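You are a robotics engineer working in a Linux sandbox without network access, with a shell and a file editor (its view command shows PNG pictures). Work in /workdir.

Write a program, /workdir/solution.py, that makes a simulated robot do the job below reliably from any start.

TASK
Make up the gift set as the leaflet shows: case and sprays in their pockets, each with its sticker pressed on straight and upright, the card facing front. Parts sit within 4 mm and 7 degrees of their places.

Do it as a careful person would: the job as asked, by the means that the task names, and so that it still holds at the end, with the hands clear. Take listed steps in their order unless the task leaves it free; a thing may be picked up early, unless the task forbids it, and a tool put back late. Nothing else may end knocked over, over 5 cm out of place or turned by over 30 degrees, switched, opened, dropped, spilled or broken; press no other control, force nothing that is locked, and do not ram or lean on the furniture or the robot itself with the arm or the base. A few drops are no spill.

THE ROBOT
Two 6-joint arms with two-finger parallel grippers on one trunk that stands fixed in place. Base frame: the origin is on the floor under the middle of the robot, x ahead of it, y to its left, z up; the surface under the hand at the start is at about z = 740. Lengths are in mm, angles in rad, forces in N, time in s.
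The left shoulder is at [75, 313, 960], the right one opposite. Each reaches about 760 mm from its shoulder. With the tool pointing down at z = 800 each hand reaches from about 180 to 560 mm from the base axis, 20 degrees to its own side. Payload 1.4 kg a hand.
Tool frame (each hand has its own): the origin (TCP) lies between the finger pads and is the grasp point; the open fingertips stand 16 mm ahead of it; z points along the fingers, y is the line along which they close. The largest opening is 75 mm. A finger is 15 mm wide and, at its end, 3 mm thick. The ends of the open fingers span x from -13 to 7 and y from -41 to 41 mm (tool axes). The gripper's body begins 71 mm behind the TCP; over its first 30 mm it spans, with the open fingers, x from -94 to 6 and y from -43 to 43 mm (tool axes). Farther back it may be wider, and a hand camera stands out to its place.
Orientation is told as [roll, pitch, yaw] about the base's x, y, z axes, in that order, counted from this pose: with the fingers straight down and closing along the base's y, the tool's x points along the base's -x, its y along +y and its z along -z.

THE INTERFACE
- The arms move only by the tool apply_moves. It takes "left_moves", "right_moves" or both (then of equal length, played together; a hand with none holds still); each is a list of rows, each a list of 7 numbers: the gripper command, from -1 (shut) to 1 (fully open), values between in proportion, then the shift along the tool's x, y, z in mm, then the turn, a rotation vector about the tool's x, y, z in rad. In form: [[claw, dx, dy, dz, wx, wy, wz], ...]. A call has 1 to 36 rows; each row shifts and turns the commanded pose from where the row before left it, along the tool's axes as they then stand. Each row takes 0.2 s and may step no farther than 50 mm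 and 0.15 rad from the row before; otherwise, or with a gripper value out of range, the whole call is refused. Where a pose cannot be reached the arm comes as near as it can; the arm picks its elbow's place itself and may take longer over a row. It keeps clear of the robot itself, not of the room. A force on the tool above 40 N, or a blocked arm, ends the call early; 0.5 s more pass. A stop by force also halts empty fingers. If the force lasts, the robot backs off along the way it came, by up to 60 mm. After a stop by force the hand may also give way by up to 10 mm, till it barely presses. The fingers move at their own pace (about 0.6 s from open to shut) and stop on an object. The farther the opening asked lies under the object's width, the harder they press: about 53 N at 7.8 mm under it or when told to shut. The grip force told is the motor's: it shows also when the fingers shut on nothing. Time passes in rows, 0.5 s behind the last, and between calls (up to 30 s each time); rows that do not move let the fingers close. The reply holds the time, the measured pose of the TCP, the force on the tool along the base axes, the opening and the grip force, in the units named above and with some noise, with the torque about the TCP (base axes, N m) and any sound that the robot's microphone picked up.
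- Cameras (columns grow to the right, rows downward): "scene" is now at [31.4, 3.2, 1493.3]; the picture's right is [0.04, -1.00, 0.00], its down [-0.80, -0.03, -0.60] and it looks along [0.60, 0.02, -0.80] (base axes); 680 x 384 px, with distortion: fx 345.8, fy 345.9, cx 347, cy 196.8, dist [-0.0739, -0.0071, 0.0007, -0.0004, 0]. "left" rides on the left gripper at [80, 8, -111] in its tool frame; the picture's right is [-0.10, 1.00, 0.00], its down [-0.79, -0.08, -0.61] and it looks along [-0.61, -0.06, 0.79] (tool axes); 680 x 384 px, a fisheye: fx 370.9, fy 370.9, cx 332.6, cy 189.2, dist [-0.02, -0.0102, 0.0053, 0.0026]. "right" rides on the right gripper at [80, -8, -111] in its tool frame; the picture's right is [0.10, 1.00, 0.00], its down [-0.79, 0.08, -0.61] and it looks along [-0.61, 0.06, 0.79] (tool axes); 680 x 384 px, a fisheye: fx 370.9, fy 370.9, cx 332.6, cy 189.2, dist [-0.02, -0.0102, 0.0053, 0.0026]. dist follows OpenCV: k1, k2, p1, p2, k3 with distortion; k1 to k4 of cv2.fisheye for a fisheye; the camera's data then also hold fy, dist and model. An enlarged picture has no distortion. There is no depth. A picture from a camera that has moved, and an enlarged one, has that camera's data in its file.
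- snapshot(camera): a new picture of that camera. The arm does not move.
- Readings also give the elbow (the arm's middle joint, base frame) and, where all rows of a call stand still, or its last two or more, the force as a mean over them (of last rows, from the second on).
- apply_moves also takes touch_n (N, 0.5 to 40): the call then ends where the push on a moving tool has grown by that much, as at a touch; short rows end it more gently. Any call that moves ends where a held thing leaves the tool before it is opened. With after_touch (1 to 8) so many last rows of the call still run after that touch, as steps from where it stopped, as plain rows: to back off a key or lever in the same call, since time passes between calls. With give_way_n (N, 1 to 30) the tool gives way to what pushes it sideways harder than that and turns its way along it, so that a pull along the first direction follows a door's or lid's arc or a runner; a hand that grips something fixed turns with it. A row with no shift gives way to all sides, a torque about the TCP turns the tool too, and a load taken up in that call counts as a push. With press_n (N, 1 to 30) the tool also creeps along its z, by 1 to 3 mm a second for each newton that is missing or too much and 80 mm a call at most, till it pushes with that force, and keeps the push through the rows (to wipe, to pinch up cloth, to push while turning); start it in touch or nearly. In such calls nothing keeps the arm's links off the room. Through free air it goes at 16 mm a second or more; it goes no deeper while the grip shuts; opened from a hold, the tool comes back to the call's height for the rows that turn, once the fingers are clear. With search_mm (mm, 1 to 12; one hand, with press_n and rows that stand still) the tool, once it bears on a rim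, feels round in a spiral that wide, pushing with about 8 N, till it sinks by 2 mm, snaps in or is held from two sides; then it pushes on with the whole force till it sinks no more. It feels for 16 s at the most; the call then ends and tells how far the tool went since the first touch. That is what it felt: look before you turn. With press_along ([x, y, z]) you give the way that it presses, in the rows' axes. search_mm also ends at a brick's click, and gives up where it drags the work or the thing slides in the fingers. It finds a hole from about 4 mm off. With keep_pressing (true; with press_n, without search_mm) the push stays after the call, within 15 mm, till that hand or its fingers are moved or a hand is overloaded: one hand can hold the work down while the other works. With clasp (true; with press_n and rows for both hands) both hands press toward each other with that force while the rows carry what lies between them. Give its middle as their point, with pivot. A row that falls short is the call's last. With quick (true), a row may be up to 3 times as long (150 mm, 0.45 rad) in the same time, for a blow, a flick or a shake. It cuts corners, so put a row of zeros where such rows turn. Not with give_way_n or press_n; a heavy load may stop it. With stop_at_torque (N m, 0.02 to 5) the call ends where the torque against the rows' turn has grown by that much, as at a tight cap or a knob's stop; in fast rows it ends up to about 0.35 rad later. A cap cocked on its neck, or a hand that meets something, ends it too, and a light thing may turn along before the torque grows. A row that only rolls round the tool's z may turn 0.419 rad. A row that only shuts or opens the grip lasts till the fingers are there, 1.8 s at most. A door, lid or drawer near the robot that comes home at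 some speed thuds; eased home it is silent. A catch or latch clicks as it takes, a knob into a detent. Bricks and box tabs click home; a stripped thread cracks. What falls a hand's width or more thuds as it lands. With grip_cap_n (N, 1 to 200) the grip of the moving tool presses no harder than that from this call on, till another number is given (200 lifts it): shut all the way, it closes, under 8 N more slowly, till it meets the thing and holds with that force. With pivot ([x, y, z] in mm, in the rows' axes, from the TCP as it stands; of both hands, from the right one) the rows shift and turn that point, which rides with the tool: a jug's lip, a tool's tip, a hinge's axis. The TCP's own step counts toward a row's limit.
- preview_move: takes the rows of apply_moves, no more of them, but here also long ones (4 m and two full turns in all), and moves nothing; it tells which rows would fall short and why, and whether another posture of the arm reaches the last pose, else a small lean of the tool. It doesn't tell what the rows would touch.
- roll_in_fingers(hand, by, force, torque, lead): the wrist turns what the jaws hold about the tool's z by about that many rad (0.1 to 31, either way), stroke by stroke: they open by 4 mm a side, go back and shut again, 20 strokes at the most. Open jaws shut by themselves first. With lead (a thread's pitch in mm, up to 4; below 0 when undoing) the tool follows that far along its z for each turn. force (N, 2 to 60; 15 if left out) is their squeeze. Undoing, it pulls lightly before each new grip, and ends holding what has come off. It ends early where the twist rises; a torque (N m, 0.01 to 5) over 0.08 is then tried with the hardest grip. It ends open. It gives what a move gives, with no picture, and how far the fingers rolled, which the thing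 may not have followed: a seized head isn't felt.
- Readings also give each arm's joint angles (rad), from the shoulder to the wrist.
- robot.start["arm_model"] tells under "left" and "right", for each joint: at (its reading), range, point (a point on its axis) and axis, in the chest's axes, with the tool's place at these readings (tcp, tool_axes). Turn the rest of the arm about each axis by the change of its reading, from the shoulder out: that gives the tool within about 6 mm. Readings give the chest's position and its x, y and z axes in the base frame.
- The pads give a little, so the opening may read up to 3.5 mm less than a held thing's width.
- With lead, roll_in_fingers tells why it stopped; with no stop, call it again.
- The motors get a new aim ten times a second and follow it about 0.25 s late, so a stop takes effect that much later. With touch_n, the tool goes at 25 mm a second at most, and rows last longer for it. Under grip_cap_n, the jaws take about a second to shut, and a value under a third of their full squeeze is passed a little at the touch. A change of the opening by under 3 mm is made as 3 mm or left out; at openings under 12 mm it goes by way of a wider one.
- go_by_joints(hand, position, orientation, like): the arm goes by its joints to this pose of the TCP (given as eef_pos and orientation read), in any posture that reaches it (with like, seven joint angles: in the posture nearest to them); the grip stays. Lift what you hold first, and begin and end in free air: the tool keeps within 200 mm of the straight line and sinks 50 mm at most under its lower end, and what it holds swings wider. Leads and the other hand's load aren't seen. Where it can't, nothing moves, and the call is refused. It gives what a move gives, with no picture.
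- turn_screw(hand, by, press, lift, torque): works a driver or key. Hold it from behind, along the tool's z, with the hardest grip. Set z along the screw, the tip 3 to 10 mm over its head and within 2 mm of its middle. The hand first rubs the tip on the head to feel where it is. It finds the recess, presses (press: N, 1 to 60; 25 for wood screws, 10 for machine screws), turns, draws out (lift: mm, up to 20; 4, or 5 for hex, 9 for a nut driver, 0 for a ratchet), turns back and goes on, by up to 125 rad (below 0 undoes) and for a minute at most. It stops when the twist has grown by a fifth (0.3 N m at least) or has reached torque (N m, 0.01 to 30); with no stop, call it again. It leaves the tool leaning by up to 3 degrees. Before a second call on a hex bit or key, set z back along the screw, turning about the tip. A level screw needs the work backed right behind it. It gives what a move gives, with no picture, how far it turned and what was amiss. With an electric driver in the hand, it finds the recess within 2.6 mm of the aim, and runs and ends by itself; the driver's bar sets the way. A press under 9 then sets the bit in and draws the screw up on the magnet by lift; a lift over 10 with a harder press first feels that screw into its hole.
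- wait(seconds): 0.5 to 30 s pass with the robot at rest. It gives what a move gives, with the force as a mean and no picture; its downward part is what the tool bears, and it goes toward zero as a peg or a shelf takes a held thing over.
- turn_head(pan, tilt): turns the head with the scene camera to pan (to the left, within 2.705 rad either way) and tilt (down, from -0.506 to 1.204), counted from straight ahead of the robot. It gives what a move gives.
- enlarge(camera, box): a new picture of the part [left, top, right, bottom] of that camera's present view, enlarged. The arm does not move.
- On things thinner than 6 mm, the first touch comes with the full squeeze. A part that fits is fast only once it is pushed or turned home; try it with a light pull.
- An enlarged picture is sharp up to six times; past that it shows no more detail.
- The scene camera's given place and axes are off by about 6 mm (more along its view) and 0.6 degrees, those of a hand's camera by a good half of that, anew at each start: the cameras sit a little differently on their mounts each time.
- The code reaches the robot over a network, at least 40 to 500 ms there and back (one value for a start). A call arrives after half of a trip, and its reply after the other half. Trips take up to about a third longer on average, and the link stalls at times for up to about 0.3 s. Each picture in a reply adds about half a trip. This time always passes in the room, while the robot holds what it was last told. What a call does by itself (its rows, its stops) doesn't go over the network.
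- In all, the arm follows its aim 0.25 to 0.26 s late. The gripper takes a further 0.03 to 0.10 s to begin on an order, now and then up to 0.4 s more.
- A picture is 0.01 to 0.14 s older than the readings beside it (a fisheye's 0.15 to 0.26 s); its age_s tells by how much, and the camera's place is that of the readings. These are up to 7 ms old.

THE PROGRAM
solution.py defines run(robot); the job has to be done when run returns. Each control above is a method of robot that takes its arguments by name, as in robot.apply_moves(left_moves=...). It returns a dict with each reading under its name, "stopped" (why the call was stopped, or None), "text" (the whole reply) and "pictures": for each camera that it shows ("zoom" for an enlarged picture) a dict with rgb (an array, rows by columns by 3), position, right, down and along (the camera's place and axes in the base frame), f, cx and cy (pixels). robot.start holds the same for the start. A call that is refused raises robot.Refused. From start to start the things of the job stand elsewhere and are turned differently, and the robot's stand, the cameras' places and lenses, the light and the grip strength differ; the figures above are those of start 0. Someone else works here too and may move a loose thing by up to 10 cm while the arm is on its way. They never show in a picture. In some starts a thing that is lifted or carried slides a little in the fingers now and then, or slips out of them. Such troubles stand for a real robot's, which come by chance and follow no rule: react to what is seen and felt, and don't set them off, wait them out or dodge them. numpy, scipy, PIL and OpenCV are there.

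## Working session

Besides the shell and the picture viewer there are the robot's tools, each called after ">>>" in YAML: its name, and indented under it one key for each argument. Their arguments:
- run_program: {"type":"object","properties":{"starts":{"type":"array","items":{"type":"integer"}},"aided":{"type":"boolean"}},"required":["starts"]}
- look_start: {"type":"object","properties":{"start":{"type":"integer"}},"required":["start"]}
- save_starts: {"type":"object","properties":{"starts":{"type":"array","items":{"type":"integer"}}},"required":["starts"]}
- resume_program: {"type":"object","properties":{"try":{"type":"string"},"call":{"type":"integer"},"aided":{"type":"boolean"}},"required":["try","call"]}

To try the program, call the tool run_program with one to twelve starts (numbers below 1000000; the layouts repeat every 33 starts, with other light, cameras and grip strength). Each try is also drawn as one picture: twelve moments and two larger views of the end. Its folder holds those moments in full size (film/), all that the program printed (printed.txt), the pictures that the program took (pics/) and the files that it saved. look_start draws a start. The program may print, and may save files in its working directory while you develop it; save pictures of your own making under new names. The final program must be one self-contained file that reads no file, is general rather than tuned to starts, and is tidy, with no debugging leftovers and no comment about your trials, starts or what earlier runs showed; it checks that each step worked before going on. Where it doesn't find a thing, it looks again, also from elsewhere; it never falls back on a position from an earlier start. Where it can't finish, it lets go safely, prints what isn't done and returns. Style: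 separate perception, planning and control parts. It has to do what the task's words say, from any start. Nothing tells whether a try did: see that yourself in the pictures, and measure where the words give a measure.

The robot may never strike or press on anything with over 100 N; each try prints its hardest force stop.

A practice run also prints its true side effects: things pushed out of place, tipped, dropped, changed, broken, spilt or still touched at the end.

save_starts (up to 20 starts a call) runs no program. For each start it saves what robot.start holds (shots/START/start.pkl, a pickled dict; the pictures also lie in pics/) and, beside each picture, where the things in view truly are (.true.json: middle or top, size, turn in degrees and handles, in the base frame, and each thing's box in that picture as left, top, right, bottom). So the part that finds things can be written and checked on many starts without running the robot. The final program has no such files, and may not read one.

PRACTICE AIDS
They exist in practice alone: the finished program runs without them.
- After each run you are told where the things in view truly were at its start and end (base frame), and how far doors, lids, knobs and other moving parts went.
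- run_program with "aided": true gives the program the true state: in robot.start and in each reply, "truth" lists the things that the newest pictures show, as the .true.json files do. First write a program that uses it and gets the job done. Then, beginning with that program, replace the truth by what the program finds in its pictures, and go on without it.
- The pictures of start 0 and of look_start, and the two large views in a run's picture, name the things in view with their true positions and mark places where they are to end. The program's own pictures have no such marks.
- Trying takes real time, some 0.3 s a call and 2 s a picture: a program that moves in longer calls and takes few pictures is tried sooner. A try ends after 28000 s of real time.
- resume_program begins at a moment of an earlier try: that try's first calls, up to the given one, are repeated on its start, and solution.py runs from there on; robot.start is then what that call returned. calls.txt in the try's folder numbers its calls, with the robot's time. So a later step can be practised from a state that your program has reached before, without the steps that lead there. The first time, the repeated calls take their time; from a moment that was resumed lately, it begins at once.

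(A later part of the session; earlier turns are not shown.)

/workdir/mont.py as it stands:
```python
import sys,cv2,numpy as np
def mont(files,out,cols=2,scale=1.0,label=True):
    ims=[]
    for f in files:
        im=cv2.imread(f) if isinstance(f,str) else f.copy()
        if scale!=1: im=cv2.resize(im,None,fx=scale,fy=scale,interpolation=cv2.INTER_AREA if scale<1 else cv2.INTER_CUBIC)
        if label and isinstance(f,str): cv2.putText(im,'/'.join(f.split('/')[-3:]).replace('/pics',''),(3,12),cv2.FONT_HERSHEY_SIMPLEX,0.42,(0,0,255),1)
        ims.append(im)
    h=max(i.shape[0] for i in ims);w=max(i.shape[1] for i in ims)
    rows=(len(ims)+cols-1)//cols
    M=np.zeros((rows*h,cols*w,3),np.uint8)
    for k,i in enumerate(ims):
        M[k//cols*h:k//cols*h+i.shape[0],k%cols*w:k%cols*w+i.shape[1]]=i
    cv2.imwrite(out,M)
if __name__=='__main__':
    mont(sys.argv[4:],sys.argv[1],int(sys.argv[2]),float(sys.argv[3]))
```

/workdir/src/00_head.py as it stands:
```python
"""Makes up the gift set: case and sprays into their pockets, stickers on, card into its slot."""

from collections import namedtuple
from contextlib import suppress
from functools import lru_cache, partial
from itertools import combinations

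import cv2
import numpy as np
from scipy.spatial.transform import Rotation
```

```bash
cd /workdir && python3 showf.py 064_start15 3 0.7 25 26 27 >/dev/null; grep -E "fit_landmark|find_mount" runs/064_start15/log.txt | cut -c1-150| sed 's/  */ /g; s/ -> .*//'; grep -E "fit_standing" runs/064_start15/log.txt | cut -c1-190| sed 's/  */ /g'
```

```text
[3 2s] fit 1 find_mount v [1] sup 0.96 seen 0.30 d [-2.6 -3.4 1.1] [0.4 0. 0.3]deg
[6 5s] fit 2 find_mount v [2] sup 1.00 seen 0.34 d [ 2. -2. 1.9] [-0.3 -0.1 0. ]deg
[27 20s] fit 11 fit_landmark v [19] sup 1.00 seen 0.87 d [ -5.1 15. -14.2] [ 3.7 4.9 -1.2]deg
[29 22s] fit 12 fit_landmark v [20] sup 0.85 seen 0.95 d [-0.2 -0.6 1.5] [-0.1 0.1 0. ]deg
[31 24s] fit 13 fit_landmark v [21] sup 0.99 seen 0.94 d [0.2 0. 0.1] [-0.1 0.3 0.2]deg
[34 34s] fit 14 fit_landmark v [22] sup 0.99 seen 0.83 d [3.3 3.3 3.9] [ 2.4 -1. -2.4]deg
[36 37s] fit 15 fit_landmark v [23] sup 0.87 seen 0.93 d [ 0.5 -0.4 0.9] [ 0.1 -0.2 -0.3]deg
[38 39s] fit 16 fit_landmark v [24] sup 0.99 seen 0.93 d [-0.7 -0.5 -0. ] [-0. 0.1 0. ]deg
[45 52s] fit 19 fit_landmark v [28] sup 0.87 seen 0.91 d [ 0.6 -0.3 -1.6] [-0.3 0.4 0.1]deg
[46 52s] fit 20 fit_landmark v [29] sup 0.86 seen 0.91 d [ 0.2 0.1 -0.1] [-0. 0. 0.]deg
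[25 7s] fit 10 fit_standing_card v [18] sup 0.93 seen 0.60 d [ 6.2 3.1 -0.2] [-0.2 -2.1 -0.4]deg -> [628.2 293.1 749.8] rpy[-0.2 -2.1 -0.4]
[42 45s] fit 18 fit_standing_card v [27] sup 0.93 seen 0.59 d [ 4.7 1.1 -0.2] [-0.2 -2.4 -0.3]deg -> [628.7 293.1 749.8] rpy[-0.2 -2.4 -0.3]
[49 59s] fit 21 fit_standing_card v [30] sup 0.90 seen 0.53 d [ 2.7 3.3 -2.6] [0.3 0.1 0.1]deg -> [631.4 296.5 747.2] rpy[ 0.1 -2.3 -0.2]
[51 62s] fit 22 fit_standing_card v [31] sup 0.91 seen 0.49 d [ 1.3 -1.3 -0.4] [ 0. 0. -0.1]deg -> [632.7 295.2 746.8] rpy[ 0.2 -2.2 -0.3]
```

View /workdir/pics/a.png

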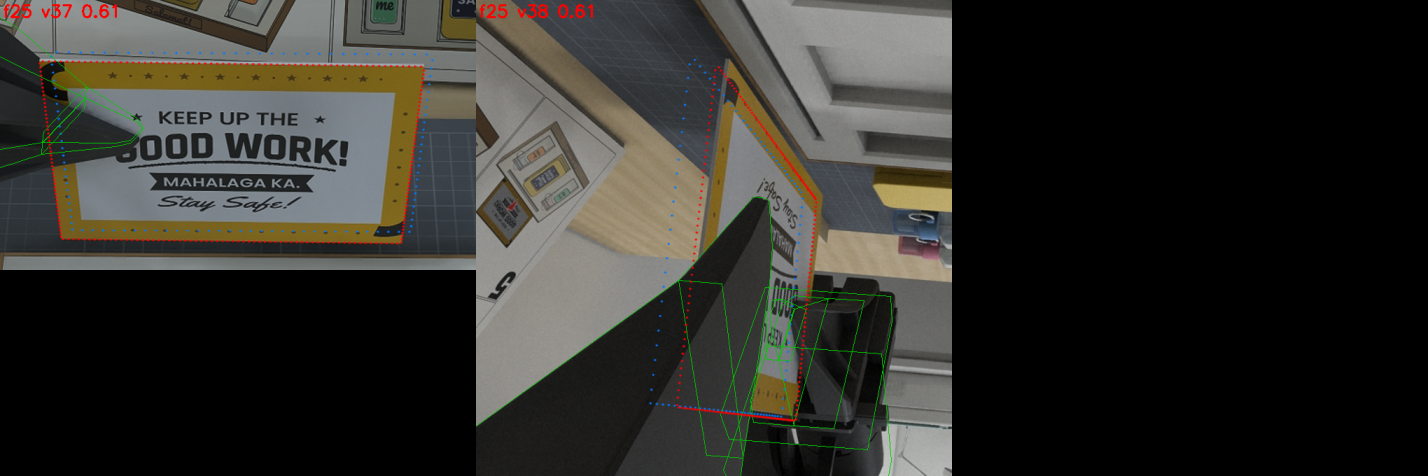

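```bash
cd /workdir && wc -l src/*.py && cat src/64_plan_card.py && cat src/78_card.py
```

```text
   11 src/00_head.py
   99 src/10_geometry.py
   51 src/20_models.py
  183 src/30_fit.py
  125 src/35_things.py
  129 src/40_cameras.py
  245 src/45_scene.py
  290 src/50_arm.py
  183 src/60_plan.py
   68 src/62_plan_sticker.py
   62 src/64_plan_card.py
  277 src/70_job.py
  157 src/75_sticker.py
  144 src/78_card.py
   33 src/90_run.py
 2057 total


# ---------------------------------------------------------------------------
# Planning: how to get the card out of its stand and into the box
# ---------------------------------------------------------------------------

CARD_BITE = 55.0
CARD_LIFT = 24.0

CardPlan = namedtuple("CardPlan", "tilt stopover grasp")
CardPlan.__doc__ = """How far the tool has to tilt to reach the card in its stand (degrees), the pose in which
the card is stood for a change of grip, and the grasp in which it then goes into its slot."""


def card_grasp(lean=0.0, y=0.0):
    """The tool's pose in the card's frame when it pinches the card from above, leaning to the left."""
    return tip_pose([0, y, CARD_HEIGHT - CARD_BITE], axes_from(rotation(-X * rad(lean)) @ -Z, -X))


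def fork_opening(tilt):
    return CARD_THICKNESS + CARD_BITE * np.sin(rad(tilt))


def fork_grasp(tilt):
    """The tool's pose in the card's frame when it is tilted and partly open, so that the near
    finger's tip touches the card's face and the far finger its upper edge."""
    axes = rotation(-Y * rad(tilt)) @ card_grasp()[:3, :3]
    return tip_pose(Z * (CARD_HEIGHT - CARD_BITE) - axes[:, 1] * fork_opening(tilt) / 2, axes)


def leaning_card(tilt):
    """The card's pose, from where it was in its stand, when it rests on top of that and leans towards the robot."""
    return make_pose([5, 0, BAR_TOP_Z - BAR_FLOOR_Z], rotation(-Y * rad(tilt)))


def card_points():
    return fill([CARD_PIECES[0].corners])


def plan_stopover(arm, scene, grasp):
    """A free place within easy reach on which to stand the card."""
    obstacles = Obstacles(scene)
    for x in (-20, -55, 15, -150):
        for y in (270, 235, 305):
            spot = transform(scene.box, [x, y, 0])
            pose = flat_pose([*spot[:2], scene.ground(spot)], yaw_of(scene.box))
            tools = [pose @ card_grasp(), pose @ grasp]
            if (obstacles.clearance(card_points(), [shifted(pose, Z * 13)]) > 12 and obstacles.clearance(hand_points(10), tools) > 12
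                    and strain(arm, [shifted(tool, Z * 40) for tool in tools]) < 0.5):
                return pose
    raise Trouble("there is no room to change the grip on the card")


def plan_card(arm, scene):
    """The least tilt that reaches the stand, and the most upright grasp that reaches the slot."""
    raised, slot = shifted(upright(scene.card), Z * (CARD_LIFT + 6)), scene.slot()
    tilt_cost, tilt = min((tilt / 8 + strain(arm, [raised @ fork_grasp(tilt)]), tilt) for tilt in range(14, 32))
    lean_cost, lean = min((lean / 20 + strain(arm, [shifted(slot, [6, 0, 50]) @ card_grasp(lean, 45), slot @ card_grasp(lean + 3, 45)]), lean)
                          for lean in range(37, 56, 3))
    if not np.isfinite(tilt_cost + lean_cost):
        raise Trouble("the card or its slot is out of reach")
    return CardPlan(tilt, plan_stopover(arm, scene, card_grasp(lean, 45)), card_grasp(lean, 45))


class CardStep:
    """Takes the card out of its stand with the left hand, changes the grip, and sets it into the slot of the box."""

    def __init__(self, workplace):
        self.workplace, self.scene, self.arm = workplace, workplace.scene, workplace.left
        self.camera = workplace.cameras[self.arm]
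        self.aim = "the card in its slot"
        self.plan = self.held = None

    def do(self):
        attempt(self.fetch, self.let_go, 3)
        attempt(self.change_grip, self.lift, 2)
        attempt(self.insert, self.lift, 5)
        self.let_go()
        self.scene.card = self.scene.slot()
        self.workplace.rest(self.arm)
        if not self.is_done():
            raise Trouble("the card does not sit in its slot")

    def is_done(self):
        corners = transform(self.scene.slot(), CARD_PIECES[0].corners)
        return self.scene.card_is_in_slot(self.workplace.head.look(corners, 20))

    def give_up(self):
        if self.held is not None:
            self.stand()
        self.let_go()

    def fetch(self):
        self.workplace.survey()
        self.workplace.search(self.scene.search_card, "card", [(30, 290), (30, 200)])
        self.plan = plan_card(self.arm, self.scene)
        self.workplace.watch_from_side()
        self.approach()
        for push in (1.5, 1.8, 2.1, 2.5):
            self.draw_out(push)
            if self.scene.card_is_raised(self.workplace.head.look(transform(self.scene.card, CARD_PIECES[0].corners), 25)):
                break
        self.take_up()

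    def fork_pose(self, shift=(0, 0, 0)):
        return shifted(upright(self.scene.card) @ fork_grasp(self.plan.tilt), shift)

    def approach(self):
        """Brings the open fingers over the card's upper edge."""
        self.workplace.travel(self.arm, self.fork_pose([-25, 0, CARD_BITE + 20]))
        self.arm.grip(fork_opening(self.plan.tilt) + 24)
        self.refit()
        self.arm.move(self.fork_pose([-8, 0, CARD_BITE - 10]), 6.0)
        self.refit()

    def refit(self):
        self.scene.refit_card(self.workplace.look(self.camera, transform(self.scene.card, CARD_TOP), 30))

    def draw_out(self, push):
        """The stand is too far away to hold the fingers square to the card, and a squeeze would jam it
        in there. So they stay a little open, and a light push forward (N) wedges the card between them.
        As it comes free, it steps onto the top of its stand and stays upright between the fingers."""
        opening = fork_opening(self.plan.tilt)
        self.arm.grip(opening + 24)
        self.arm.move(self.fork_pose(), 6.0)
        if not self.arm.settle(self.fork_pose(), (2.0, 5.0, 2.5), 4) and self.arm.miss(self.fork_pose(), (4.0, 8.0, 9.0), 3.0) > 1:
            raise Trouble("the fingers do not get around the card")
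        self.arm.grip(opening, 10.0)
        lead = self.arm.lead_for(X * push, self.arm.joints, transform(self.scene.card, Z * 8))
        with suppress(Trouble):
            self.arm.move(self.fork_pose(), 4.0, lead)
            self.arm.move(self.fork_pose(Z * CARD_LIFT), 10.0, lead)

    def take_up(self):
        """Leans the card towards the robot till it lies in the fingers' plane, and pinches it."""
        tool = upright(self.scene.card) @ leaning_card(self.plan.tilt - 4) @ card_grasp()
        self.arm.move(tool, 4.0)
        self.pinch()
        self.held, self.scene.card = inverse(card_grasp()), None
        self.arm.move(shifted(tool, [-45, 0, 35]), 6.0, by_way_of=[shifted(tool, [-8, 0, 25])])
        self.look_at_load([self.workplace.head], 3.0)

    def pinch(self):
        with suppress(Trouble):
            self.arm.grip(0, 12.0)
        if self.arm.gap > 6:
            raise Trouble("the fingers do not close on the card")
        self.arm.grip(0)

    def look_at_load(self, cameras, doubt=1.0):
        """Finds how the card hangs in the fingers."""
        pose, tip = self.arm.pose @ self.held, transform(self.arm.pose, Z * TIP)
        views = [self.workplace.look(camera, transform(pose, CARD_PIECES[0].corners), 20) for camera in cameras]
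        for spread in (doubt, 3 * doubt):
            freedom = [*freedom_of((1.5 + spread / 3, 2 * spread, 2 * spread), (0, 0, min(spread, 2)), pose[:3, :3]),
                       turn_about(pose[:3, 0] * rad(spread), tip, pose[:3, 3]),
                       turn_about(pose[:3, 1] * rad(min(spread, 2)), tip, pose[:3, 3])]
            fit = fit_outline(views, CARD_PIECES, pose, freedom)
            if trusted(fit, 0.6):
                self.held = inverse(self.arm.pose) @ fit.pose
                return
        raise Trouble("the card is not seen in the fingers")

    def carry(self, tool):
        self.workplace.travel(self.arm, tool, load=transform(self.held, card_points()), speed=15.0)

    def stand(self):
        """Stands the card on its lower edge at the stopover."""
        tool = self.plan.stopover @ inverse(self.held)
        self.carry(shifted(tool, Z * 30))
        self.arm.move(tool, 5.0)

    def change_grip(self):
        """Lets the standing card loose between the fingers, and slides them to where they hold it for its slot."""
        self.stand()
        self.arm.grip(13)
        tool = self.plan.stopover @ self.plan.grasp
        self.arm.move(tool, 6.0)
        self.pinch()
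        self.held = inverse(self.arm.pose) @ self.plan.stopover
        self.arm.move(shifted(tool, Z * 40), 8.0)
        self.look_at_load([self.workplace.head], 3.0)

    def tool_for(self, height):
        """The tool's pose with the card's lower edge so high above the top of the box."""
        return shifted(self.scene.slot(), Z * (SLOT_DEPTH + height)) @ inverse(self.held)

    def insert(self):
        self.carry(self.tool_for(28))
        cameras = [self.workplace.head, self.workplace.cameras[self.workplace.right]]
        for height in (12, 5, 4):
            self.look_at_load(cameras)
            self.arm.move(self.tool_for(height), 5.0)
        self.arm.settle(self.tool_for(4), (1.0, 1.0, 2.0), 5)
        for depth in (10, SLOT_DEPTH + 3):
            self.arm.move(self.tool_for(-depth), 2.5)
            if self.arm.pose[2, 3] - self.tool_for(-min(depth, SLOT_DEPTH))[2, 3] > 6:
                raise Trouble("the card does not go into its slot")

    def lift(self):
        self.arm.move(shifted(self.arm.pose, Z * 25), 3.0)

    def let_go(self):
        self.arm.grip(34)
        self.held = None
        self.arm.move(shifted(self.arm.pose, [-5, 0, CARD_BITE + 8]), 6.0)
```

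```bash
cd /workdir && cat src/50_arm.py && cat src/70_job.py && cat src/90_run.py
```

```text
# ---------------------------------------------------------------------------
# Control: kinematics, what the readings miss, and moving an arm
# ---------------------------------------------------------------------------

class Trouble(Exception):
    """A step did not work."""


class Chain:
    """The kinematics of one arm."""

    USED = [0, 1, 3, 4, 5, 6]
    POSTURES = [[0.0, 0.7, 1.7, 0.7, 1.57, 0.0], [0.4, 1.0, 1.5, 0.0, 1.57, 1.5], [0.4, 1.0, 1.5, 0.0, 1.57, -1.5]]
    LEAST_ELBOW = 0.35

    def __init__(self, model, chest):
        self.home = np.array(model["at"])[self.USED]
        self.low, self.high = np.array(model["range"])[self.USED].T
        self.low[2] = max(self.low[2], self.LEAST_ELBOW)
        self.points = np.array(model["point"])[self.USED] + chest
        self.axes = np.array([unit(axis) for axis in np.array(model["axis"])[self.USED]])
        axes = Rotation.from_matrix(np.array(model["tool_axes"]).T).as_matrix()
        self.tool = make_pose(np.array(model["tcp"]) + chest, axes)

    def frames(self, joints):
        """The tool's pose, and a point and the direction of each joint's axis."""
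        turned, shift = np.eye(3), np.zeros(3)
        points, axes = np.empty((6, 3)), np.empty((6, 3))
        for i, angle in enumerate(joints - self.home):
            points[i], axes[i] = turned @ self.points[i] + shift, turned @ self.axes[i]
            turned = turned @ rotation(self.axes[i] * angle)
            shift = points[i] - turned @ self.points[i]
        return make_pose(shift, turned) @ self.tool, points, axes

    def pose(self, joints):
        return self.frames(joints)[0]

    def jacobian(self, joints, point=None):
        pose, points, axes = self.frames(joints)
        return np.vstack([np.cross(axes, (pose[:3, 3] if point is None else point) - points).T, axes.T])

    def follow(self, pose, joints, rounds=40):
        """The joint angles for a pose, found from nearby ones, and the miss in mm."""
        weights = np.array([1, 1, 1, 200, 200, 200.0])
        for _ in range(rounds):
            now, points, axes = self.frames(joints)
            turn = cv2.Rodrigues(pose[:3, :3] @ now[:3, :3].T)[0].ravel()
            miss = np.concatenate([pose[:3, 3] - now[:3, 3], turn]) * weights
            if norm(miss) < 0.03:
                break
            jacobian = np.vstack([np.cross(axes, now[:3, 3] - points).T, axes.T]) * weights[:, None]
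            step = np.linalg.solve(jacobian.T @ jacobian + 25 * np.eye(6), jacobian.T @ miss)
            joints = np.clip(joints + step * min(1, 0.4 / np.abs(step).max()), self.low, self.high)
        return joints, norm(miss)

    def solve(self, pose):
        """The joint angles for a pose, or None if it is out of reach."""
        for posture in self.POSTURES:
            joints, miss = self.follow(pose, np.array(posture), 25)
            if miss < 0.5:
                return joints
        return None

    def leeway(self, joints):
        return min((joints - self.low).min(), (self.high - joints).min())

    def loads(self, joints):
        """The torque of the arm's own weight on each joint, less its usual value (N m)."""
        pose, points, axes = self.frames(joints)
        places = np.vstack([points[2:], transform(pose, [-35, 0, -85])])
        masses = np.array([1.3, 0.65, 0.4, 0.4, 0.7])
        torques = [axes[i] @ np.cross(masses[max(i - 1, 0):] @ (places[max(i - 1, 0):] - points[i]), -Z)
                   for i in range(6)]
        return np.array(torques) * 0.00981 - [0, 9.0, 5.8, 0.8, 0, 0]


class Calibration:
    """A Kalman filter for how the true arm differs from its readings: by an offset, a play
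    and a sag in each joint, a rest that changes as the joint moves, and a shift of the whole."""

    OFFSET, PLAY, SAG, REST, SHIFT = slice(0, 6), slice(6, 12), slice(12, 18), slice(18, 24), slice(24, 27)
    USUAL_PLAY = np.array([3.6, 1.0, 1.0, 1.3, 2.3, 2.3]) * 1e-3
    REST_SPREAD = np.array([2.5, 2.0, 2.5, 4.0, 4.0, 4.0]) * 1e-3

    def __init__(self, chain):
        self.chain = chain
        self.state = np.zeros(27)
        self.state[self.PLAY] = self.USUAL_PLAY
        self.state[self.SAG] = np.array([0, 0.7, 0.7, 7, 7, 0]) * 1e-3
        spread = np.concatenate([np.array([13, 13, 13, 38, 38, 38, 0.5, 0.4, 0.4, 0.6, 0.5, 0.8, 0.1, 0.7, 1.5, 4, 8, 0.1]) * 1e-3,
                                 self.REST_SPREAD, [13.0, 7.0, 1.0]])
        self.covariance = np.diag(spread ** 2)
        self.flank = np.zeros(6)

    def moved(self, change):
        self.flank = np.clip(self.flank + change / np.maximum(self.state[self.PLAY], 1e-3), -1, 1)
        kept = np.ones(27)
        kept[self.REST] = np.exp(-np.maximum(np.abs(change) - 0.001, 0) / 0.4)
        self.state *= kept
        self.covariance *= np.outer(kept, kept)
        self.covariance[self.REST, self.REST] += np.diag((1 - kept[self.REST] ** 2) * self.REST_SPREAD ** 2)

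    def effects(self, joints, flank):
        """The matrix that turns the state into joint errors."""
        return np.hstack([np.eye(6), -np.diag(flank), np.diag(self.chain.loads(joints)), np.eye(6), np.zeros((6, 3))])

    def true_joints(self, joints):
        return joints + self.effects(joints, self.flank) @ self.state

    def pose(self, joints):
        return shifted(self.chain.pose(self.true_joints(joints)), self.state[self.SHIFT])

    def reach(self, pose):
        """The readings at which the tool has about this pose, or None if it is out of reach."""
        goal = self.chain.solve(shifted(pose, -self.state[self.SHIFT]))
        return None if goal is None else goal - self.effects(goal, np.zeros(6)) @ self.state

    def joints_for(self, pose, joints):
        """The readings at which the tool truly has the pose, coming from the given ones."""
        now = self.true_joints(joints)
        pose = shifted(pose, -self.state[self.SHIFT])
        goal, miss = self.chain.follow(pose, now)
        if miss > 3:
            goal = self.chain.solve(pose)
        if goal is None:
            raise Trouble("a pose is out of reach")
        flank = np.where(np.abs(goal - now) > 0.0015, np.sign(goal - now), self.flank)
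        return goal - self.effects(goal, flank) @ self.state

    def sensitivity(self, joints, point):
        """How the state moves the hand, as a twist about the point."""
        point = point - self.state[self.SHIFT]
        matrix = self.chain.jacobian(self.true_joints(joints), point) @ self.effects(joints, self.flank)
        matrix[:3, self.SHIFT] = np.eye(3)
        return matrix

    def doubt(self, joints, point):
        """The covariance of the hand's pose, as a twist about the point."""
        matrix = self.sensitivity(joints, point)
        return matrix @ self.covariance @ matrix.T + np.diag([0.2] * 3 + [0.002] * 3) ** 2

    def correct(self, joints, point, twist, covariance):
        """Takes in a fit that began from `doubt` and found the hand off by this twist."""
        doubt = self.doubt(joints, point)
        gain = self.covariance @ self.sensitivity(joints, point).T @ np.linalg.inv(doubt)
        self.state += gain @ twist
        self.covariance -= gain @ (doubt - covariance) @ gain.T


class Arm:
    """Moves one arm to true poses, allowing for the friction in its joints."""

    FRICTION = np.array([6.0, 15.5, 10.0, 9.0, 9.0, 8.0]) * 1e-3
    DROOP = np.array([0.0, -1.5, -1.5, 0.0, 0.0, 0.0]) * 1e-3
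    STIFFNESS = np.array([85.0, 85.0, 85.0, 10.0, 10.0, 10.0])

    def __init__(self, robot, side):
        self.robot, self.side = robot, side
        self.sign = 1 if side == "left" else -1
        self.chain = Chain(robot.start["arm_model"][side], np.array(robot.start["chest position"]))
        self.calibration = Calibration(self.chain)
        self.joints = None
        self.note(robot.start)
        self.command, self.adrift = self.read_pose, True
        self.claw = 1.0

    @property
    def pose(self):
        return self.calibration.pose(self.joints)

    def note(self, reply):
        """Takes the readings out of a reply."""
        axes = Rotation.from_euler("xyz", reply[self.side + "_orientation"]).as_matrix() @ TOOL_DOWN
        angles = np.array(reply[self.side + "_joint angles"])[Chain.USED]
        self.note_pose(make_pose(reply[self.side + "_eef_pos"], axes), angles)
        self.gap = reply[self.side + "_finger_gap"]
        self.squeeze = reply[self.side + "_finger_force"]
        self.force = np.array(reply[self.side + "_ft_force"])

    def note_pose(self, pose, near=None):
        joints = self.chain.follow(pose, self.joints if near is None else near, 4)[0]
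        if self.joints is not None:
            self.calibration.moved(joints - self.joints)
        self.read_pose, self.joints = pose, joints

    def go_by_joints(self, joints):
        """Goes to these joint angles by the robot's own means, after which its command is known exactly."""
        pose = self.chain.pose(joints)
        position = pose[:3, 3].round(1)
        angles = Rotation.from_matrix(pose[:3, :3] @ TOOL_DOWN).as_euler("xyz").round(3)
        try:
            self.note(self.robot.go_by_joints(hand=self.side, position=position.tolist(), orientation=angles.tolist(),
                                              like=np.insert(joints, 2, 0).round(3).tolist()))
        except self.robot.Refused:
            return
        self.command = make_pose(position, Rotation.from_euler("xyz", angles).as_matrix() @ TOOL_DOWN)
        self.adrift = False

    def rows_to(self, pose):
        """Rows that take the command to a pose, rounded as the robot rounds them."""
        begin, rows = self.command, []
        twist = difference(pose, begin)
        count = 1 + int(max(norm(twist[:3]) / 45, norm(twist[3:]) / 0.14))
        for done in range(1, count + 1):
            step = inverse(self.command) @ displaced(begin, twist * done / count)
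            shift, turn = step[:3, 3].round(1), rotation_vector(step[:3, :3]).round(3)
            rows.append([self.claw, *shift.tolist(), *turn.tolist()])
            self.command = self.command @ make_pose(shift, rotation(turn))
        return rows

    def send(self, commands, **options):
        """Plays commanded poses, one a row."""
        rows = [row for pose in commands for row in self.rows_to(pose)]
        for first in range(0, len(rows), 36):
            reply = self.robot.apply_moves(**{self.side + "_moves": rows[first:first + 36]}, **options)
            self.note(reply)
            if reply["stopped"] or "out of reach" in reply["text"]:
                self.command, self.adrift = self.read_pose, True
                raise Trouble(f"the {self.side} arm was stopped: {reply['stopped'] or 'it cannot go there'}")

    def play(self, path, extra=0.0):
        """Follows joint angles, each joint's aim leading it by what its friction takes."""
        way, commands = np.zeros(6), []
        for before, joints, more in zip([self.joints, *path], path, np.broadcast_to(extra, np.shape(path))):
            way = np.clip(way + (joints - before) / 0.002, -1, 1)
            aim = joints + way * self.FRICTION + self.DROOP + more
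            commands.append(self.chain.pose(np.clip(aim, self.chain.low, self.chain.high)))
        self.send(commands)

    def paces(self, start, goal, speed):
        """The shares of the way to a goal, row by row, with a gentle start and end; speed in mm a row."""
        twist = difference(self.chain.pose(goal), self.chain.pose(start))
        length = max(norm(twist[:3]), 120 * norm(twist[3:]), 100 * np.abs(goal - start).max())
        count = 1 + int(1.2 * length / speed)
        shares = np.arange(1, count + 1) / count
        return 0.5 * shares + 0.25 * (1 - np.cos(np.pi * shares))

    def swing(self, pose, speed=25.0):
        """Goes to a pose by the joints, through free air."""
        if self.adrift:
            self.go_by_joints(self.joints)
        goal = self.calibration.joints_for(pose, self.joints)
        self.play([self.joints + (goal - self.joints) * share for share in self.paces(self.joints, goal, speed)])

    def straight_path(self, stops, speed):
        """Joint angles, row by row, along straight lines through some poses."""
        path = [self.joints]
        for stop in stops:
            start, begin = path[-1], self.chain.pose(path[-1])
            goal = self.calibration.joints_for(stop, start)
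            twist = difference(self.chain.pose(goal), begin)
            path += [self.chain.follow(displaced(begin, twist * share), start + (goal - start) * share, 6)[0]
                     for share in self.paces(start, goal, speed)]
        return path[1:]

    def move(self, pose, speed=12.0, extra=0.0, by_way_of=()):
        """Goes to a pose in straight lines. Returns by how much each joint fell short."""
        path = self.straight_path([*by_way_of, pose], speed)
        self.play(path, extra)
        return path[-1] - self.joints

    def lead_for(self, force, joints, point):
        """How far the aim of each joint has to lead it for the hand to exert a force at a point."""
        return self.chain.jacobian(joints, point)[:3].T @ force / 1000 / self.STIFFNESS

    def push(self, pose, force, by_way_of=()):
        """Goes to a pose at which the fingertips touch something, and exerts a force (N) on it."""
        path = self.straight_path([*by_way_of, pose], 6.0)
        lead = self.lead_for(force, path[-1], transform(self.chain.pose(path[-1]), Z * TIP))
        shares = [0.0] * len(path) + [0.1, 0.25, 0.5, 0.75, 1.0, 1.0]
        self.play(path + path[-1:] * 6, np.outer(shares, lead))

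    def miss(self, pose, tolerance, degrees=1.0):
        """The distance from a pose as a share of the tolerance (mm along x, y, z, and an angle)."""
        twist = difference(pose, self.pose)
        return max(norm(twist[:3] / tolerance), norm(twist[3:]) / rad(degrees), abs(twist[5]) / rad(0.6 * degrees))

    def settle(self, pose, tolerance=(1.0, 1.0, 1.5), tries=8):
        """Corrects the pose till it is within the tolerance. Returns whether it is."""
        extra = np.zeros(6)
        for _ in range(tries):
            if self.miss(pose, tolerance) <= 1:
                break
            extra = np.clip(extra + 0.3 * self.move(pose, 5.0, extra), -0.015, 0.015)
        return self.miss(pose, tolerance) <= 1

    def grip(self, opening, force=200.0):
        """Sets the fingers' opening in mm, and the most they may press."""
        self.claw = float(np.clip(2 * opening / FULL_OPENING - 1, -1, 1))
        self.send([self.command] * 3, grip_cap_n=force)
# ---------------------------------------------------------------------------
# Control: the two hands at work
# ---------------------------------------------------------------------------

def attempt(action, recovery, tries):
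    """Does something, and after a trouble recovers and does it again."""
    for left in reversed(range(tries)):
        try:
            return action()
        except Trouble:
            if not left:
                raise
            recovery()


class Workplace:
    """The arms, the cameras and the scene, with the moves that all steps use."""

    def __init__(self, robot):
        self.left, self.right = Arm(robot, "left"), Arm(robot, "right")
        self.cameras = {arm: HandCamera(robot, arm) for arm in (self.left, self.right)}
        self.head = HeadCamera(robot)
        self.scene = Scene(self.head)

    def prepare(self):
        """Clears the view, finds the things and calibrates both hands on the box."""
        for arm, camera in self.cameras.items():
            arm.go_by_joints(arm.chain.solve(rest_pose(arm)))
            arm.grip(FULL_OPENING)
            if not camera.find_mount():
                arm.swing(shifted(rest_pose(arm), [60, -60 * arm.sign, -30]))
                camera.find_mount()
        self.find_box()
        for part in PARTS:
            self.scene.search_part(part, self.head)
        for sticker in STICKERS:
            self.scene.search_sticker(sticker, self.head)
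        self.scene.search_card(self.head)
        for arm in self.cameras:
            self.calibrate(arm)
            self.rest(arm)

    def find_box(self):
        for pan, tilt in [(0.0, 0.95), (0.3, 0.85), (-0.3, 0.85), (0.0, 1.1)]:
            self.head.turn(pan, tilt)
            if self.scene.find_box():
                return
        raise Trouble("the gift box was not found")

    def calibrate(self, arm):
        sightings = 0
        for x, y, z, yaw, pitch in [(-100, 55, 128, -20, 5), (-60, 35, 98, 0, 25), (-90, 0, 130, 25, 15), (-80, 60, 140, -50, 20)]:
            self.travel(arm, self.scene.box @ hand_pose([x, y * arm.sign, z], yaw * arm.sign, pitch))
            sightings += self.sight_box(arm)
            if sightings == 3:
                break
        if not sightings:
            raise Trouble(f"the {arm.side} hand's camera does not see the gift box")

    def sight_box(self, arm):
        return self.scene.sight_box(self.cameras[arm], self.look(self.cameras[arm], self.scene.box_outline(), 10))

    def watch_from_side(self, y=0.0):
        """Places the right hand so that its camera sees what the left one does over the box."""
        if self.right.miss(watching_pose(self.scene, y), (5, 5, 5)) > 5:
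            self.travel(self.right, watching_pose(self.scene, y))
            self.right.grip(FULL_OPENING)
            self.sight_box(self.right)
            self.sight_box(self.right)

    def look(self, camera, points, margin=15.0):
        """A picture in which the hands and the parts that are in the way are marked."""
        view = camera.look(points, margin)
        self.scene.hide_nearer(view, np.mean(points, 0))
        for arm in self.cameras:
            if self.cameras[arm] is not camera:
                for body in hand_bodies(arm.gap):
                    view.hide(transform(arm.pose, body))
        return view

    def side_view(self, points, margin=15.0):
        return self.look(self.cameras[self.right], points, margin)

    def survey(self):
        """Clears the head's view and sets its camera right by the box."""
        for arm in self.cameras:
            self.rest(arm)
        if not self.scene.align_head():
            self.find_box()

    def other(self, arm):
        return self.right if arm is self.left else self.left

    def travel(self, arm, goal, but=None, load=np.empty((0, 3)), speed=25.0):
        """Swings an arm to a pose on a clear way."""
        obstacles = Obstacles(self.scene, but).with_hand(self.other(arm).pose, self.other(arm).gap)
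        for pose in plan_route(arm, goal, obstacles, load):
            arm.swing(pose, speed)

    def rest(self, arm):
        if norm(arm.pose[:3, 3] - rest_pose(arm)[:3, 3]) > 30:
            self.travel(arm, rest_pose(arm))

    def back_off(self, arm, distance=45.0):
        """Draws a hand back along its fingers."""
        arm.move(arm.pose @ make_pose([0, 0, -distance]))

    def draw_back(self):
        """Draws both hands away from the work."""
        for arm in (self.right, self.left):
            if norm(arm.pose[:3, 3] - rest_pose(arm)[:3, 3]) > 30:
                self.back_off(arm, 30)

    def search(self, search, what, viewpoints):
        """Runs a search with the head's camera, and then with a hand's from several places."""
        for arm in self.cameras:
            self.rest(arm)
        if search(self.head):
            return
        for x, y in viewpoints:
            arm = self.left if y >= 0 else self.right
            middle = transform(self.scene.box, [x, y, 0])
            self.rest(self.other(arm))
            self.travel(arm, hand_pose([min(middle[0] - 40, 450), middle[1], 930], 0, 15))
            if search(self.cameras[arm], middle + cuboid((-130, -130, 0), (130, 130, 0))):
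                return
        raise Trouble(f"the {what} was not found")


class PartStep:
    """Puts a part into its pocket with the left hand."""

    def __init__(self, workplace, part):
        self.workplace, self.part = workplace, part
        self.scene, self.arm = workplace.scene, workplace.left
        self.camera = workplace.cameras[self.arm]
        self.aim = f"the {part.name} in its pocket"
        self.held = self.origin = None

    @property
    def place(self):
        return self.scene.places[self.part.name]

    def do(self):
        trouble = Trouble(f"the {self.part.name} does not go into its pocket")
        for _ in range(8):
            if self.part.name not in self.scene.places:
                self.workplace.search(partial(self.scene.search_part, self.part), self.part.name,
                                      [(0, 280), (0, 0), (0, 420), (-150, 200)])
            if self.scene.is_seated(self.part):
                return
            try:
                self.workplace.watch_from_side(self.part.pocket)
                transfer = self.approach()
                self.pick(transfer)
                self.put(transfer.goal)
                self.check(transfer)
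            except Trouble as error:
                trouble = error
                self.recover()
        if not self.scene.is_seated(self.part):
            raise trouble

    def is_done(self):
        return self.scene.confirm_seated(self.part)

    def give_up(self):
        if self.held is not None:
            self.recover()

    def refit(self):
        """Looks at the lying part again. Returns whether it is where it was thought to be."""
        before = self.place
        views = [self.camera.look(self.scene.outline(self.part), 12)]
        if self.scene.over_box(before):
            views.append(self.workplace.side_view(self.scene.outline(self.part)))
        if not self.scene.accept(self.part, self.scene.fit_part(self.part, views, before)):
            area = before[:3, 3] + cuboid((-150, -150, 0), (150, 150, 0))
            if not self.scene.search_part(self.part, self.camera, area):
                raise Trouble(f"the {self.part.name} is no longer where it was")
        twist = difference(self.place, before)
        return norm(twist[:3]) < 12 and norm(twist[3:]) < rad(8)

    def approach(self):
        """Brings the open fingers around the part, following it if it is moved. Returns the plan."""
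        for _ in range(4):
            transfer = plan_transfer(self.arm, self.scene, self.part)
            self.workplace.travel(self.arm, self.place @ transfer.grasp @ HOVER)
            self.arm.grip(transfer.opening)
            if not self.refit():
                continue
            self.arm.move(self.place @ transfer.grasp @ CLOSE_BY)
            if self.refit():
                self.arm.move(self.place @ transfer.grasp, 8.0)
                if self.arm.settle(self.place @ transfer.grasp, (2.5, 2.0, 1.5), 4) or \
                        self.arm.miss(self.place @ transfer.grasp, (4.0, 3.0, 3.0)) < 1.5:
                    return transfer
            self.workplace.back_off(self.arm)
        raise Trouble(f"the fingers do not get around the {self.part.name}")

    def is_gripped(self):
        return abs(self.arm.gap - self.part.size[1] + 1) < 4

    def pick(self, transfer):
        self.arm.grip(0)
        if not self.is_gripped():
            raise Trouble(f"the fingers missed the {self.part.name}")
        self.origin = self.arm.pose
        self.held = inverse(transfer.grasp)
        self.held[[0, 2], 3] = (inverse(self.arm.pose) @ self.place)[[0, 2], 3]
        del self.scene.places[self.part.name]
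        self.arm.move(shifted(self.arm.pose, [0, 0, 40]), 8.0)
        self.look_at_load()

    def look_at_load(self, with_box=False):
        """Finds how the part sits in the fingers now, and, over the box, how the hand stands."""
        outline = self.scene.outline(self.part, self.arm.pose @ self.held)
        views = [self.camera.look(outline, 45 if with_box else 15)]
        if with_box:
            self.scene.sight_box(self.camera, views[0], outline)
            views.append(self.workplace.side_view(outline))
        for shift, turn in [(3.0, 4.0), (10.0, 15.0)]:
            freedom = freedom_of((shift, 0.7, shift), (0.7, turn, 0.7), self.arm.pose[:3, :3])
            fit = fit_outline(views, self.part.pieces, self.arm.pose @ self.held, freedom)
            if trusted(fit, 0.5) and self.is_gripped():
                self.held = inverse(self.arm.pose) @ fit.pose
                return
        raise Trouble(f"the {self.part.name} is not seen in the fingers")

    def tool_for(self, goal, height):
        return shifted(goal, [0, 0, height]) @ inverse(self.held)

    def put(self, goal):
        """Sets the part down, and lets go once it is all the way down."""
        in_box = self.scene.ground(goal[:3, 3]) == BOX_Z
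        rim = self.part.depth if in_box else 0.0
        load = transform(self.held, part_points(self.part))
        self.workplace.travel(self.arm, self.tool_for(goal, rim + 28), self.part, load, 18.0)
        for _ in range(4):
            self.look_at_load(in_box)
            self.arm.move(self.tool_for(goal, rim + 8), 8.0)
            self.look_at_load(in_box)
            if in_box:
                self.arm.move(self.tool_for(goal, rim + 4), 5.0)
                self.arm.settle(self.tool_for(goal, rim + 4), (1.0, 1.0, 3.0))
            self.arm.move(self.tool_for(goal, -4), 4.0)
            if self.arm.pose[2, 3] - self.tool_for(goal, 0)[2, 3] < 3.5:
                self.scene.places[self.part.name] = goal
                self.let_go()
                return
            self.arm.move(self.tool_for(goal, rim + 20), 8.0)
        raise Trouble(f"the {self.part.name} does not go down")

    def let_go(self):
        self.arm.grip(self.part.size[1] + 12)
        self.held = None
        self.workplace.back_off(self.arm, 30)

    def check(self, transfer):
        """Looks at the part where it was put."""
        self.arm.move(transfer.goal @ transfer.grasp @ HOVER)
        self.arm.grip(FULL_OPENING)
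        if self.scene.is_seated(self.part):
            self.workplace.sight_box(self.arm)
        self.refit()
        if self.part is CASE and self.scene.is_seated(CASE):
            self.scene.orient_case(self.workplace.side_view(self.scene.outline(CASE)))

    def recover(self):
        """Takes a part that is still held back to where it came from, and frees the hand."""
        if self.held is not None and self.is_gripped():
            load = transform(self.held, part_points(self.part))
            self.arm.move(shifted(self.arm.pose, [0, 0, 20]))
            self.workplace.travel(self.arm, shifted(self.origin, [0, 0, 40]), self.part, load, 18.0)
            self.arm.move(self.origin, 5.0)
        self.let_go()
        self.scene.places.pop(self.part.name, None)


# ---------------------------------------------------------------------------
# The job
# ---------------------------------------------------------------------------

def carry_out(step):
    """Does a step. If that fails, says why and frees the hands."""
    try:
        step.do()
    except Trouble as trouble:
        print(f"Gave up on '{step.aim}': {trouble}.")
        with suppress(Trouble):
            step.give_up()


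def run(robot):
    workplace = Workplace(robot)
    steps = [*(PartStep(workplace, part) for part in PARTS),
             *(StickerStep(workplace, sticker) for sticker in STICKERS),
             CardStep(workplace)]
    try:
        workplace.prepare()
        for step in steps:
            carry_out(step)
        workplace.survey()
        steps = [step for step in steps if not step.is_done()]
    except Trouble as trouble:
        print(f"Stopped: {trouble}.")
    for step in steps:
        print(f"Not done: {step.aim}.")
    if not steps:
        print("The gift set is made up.")
```

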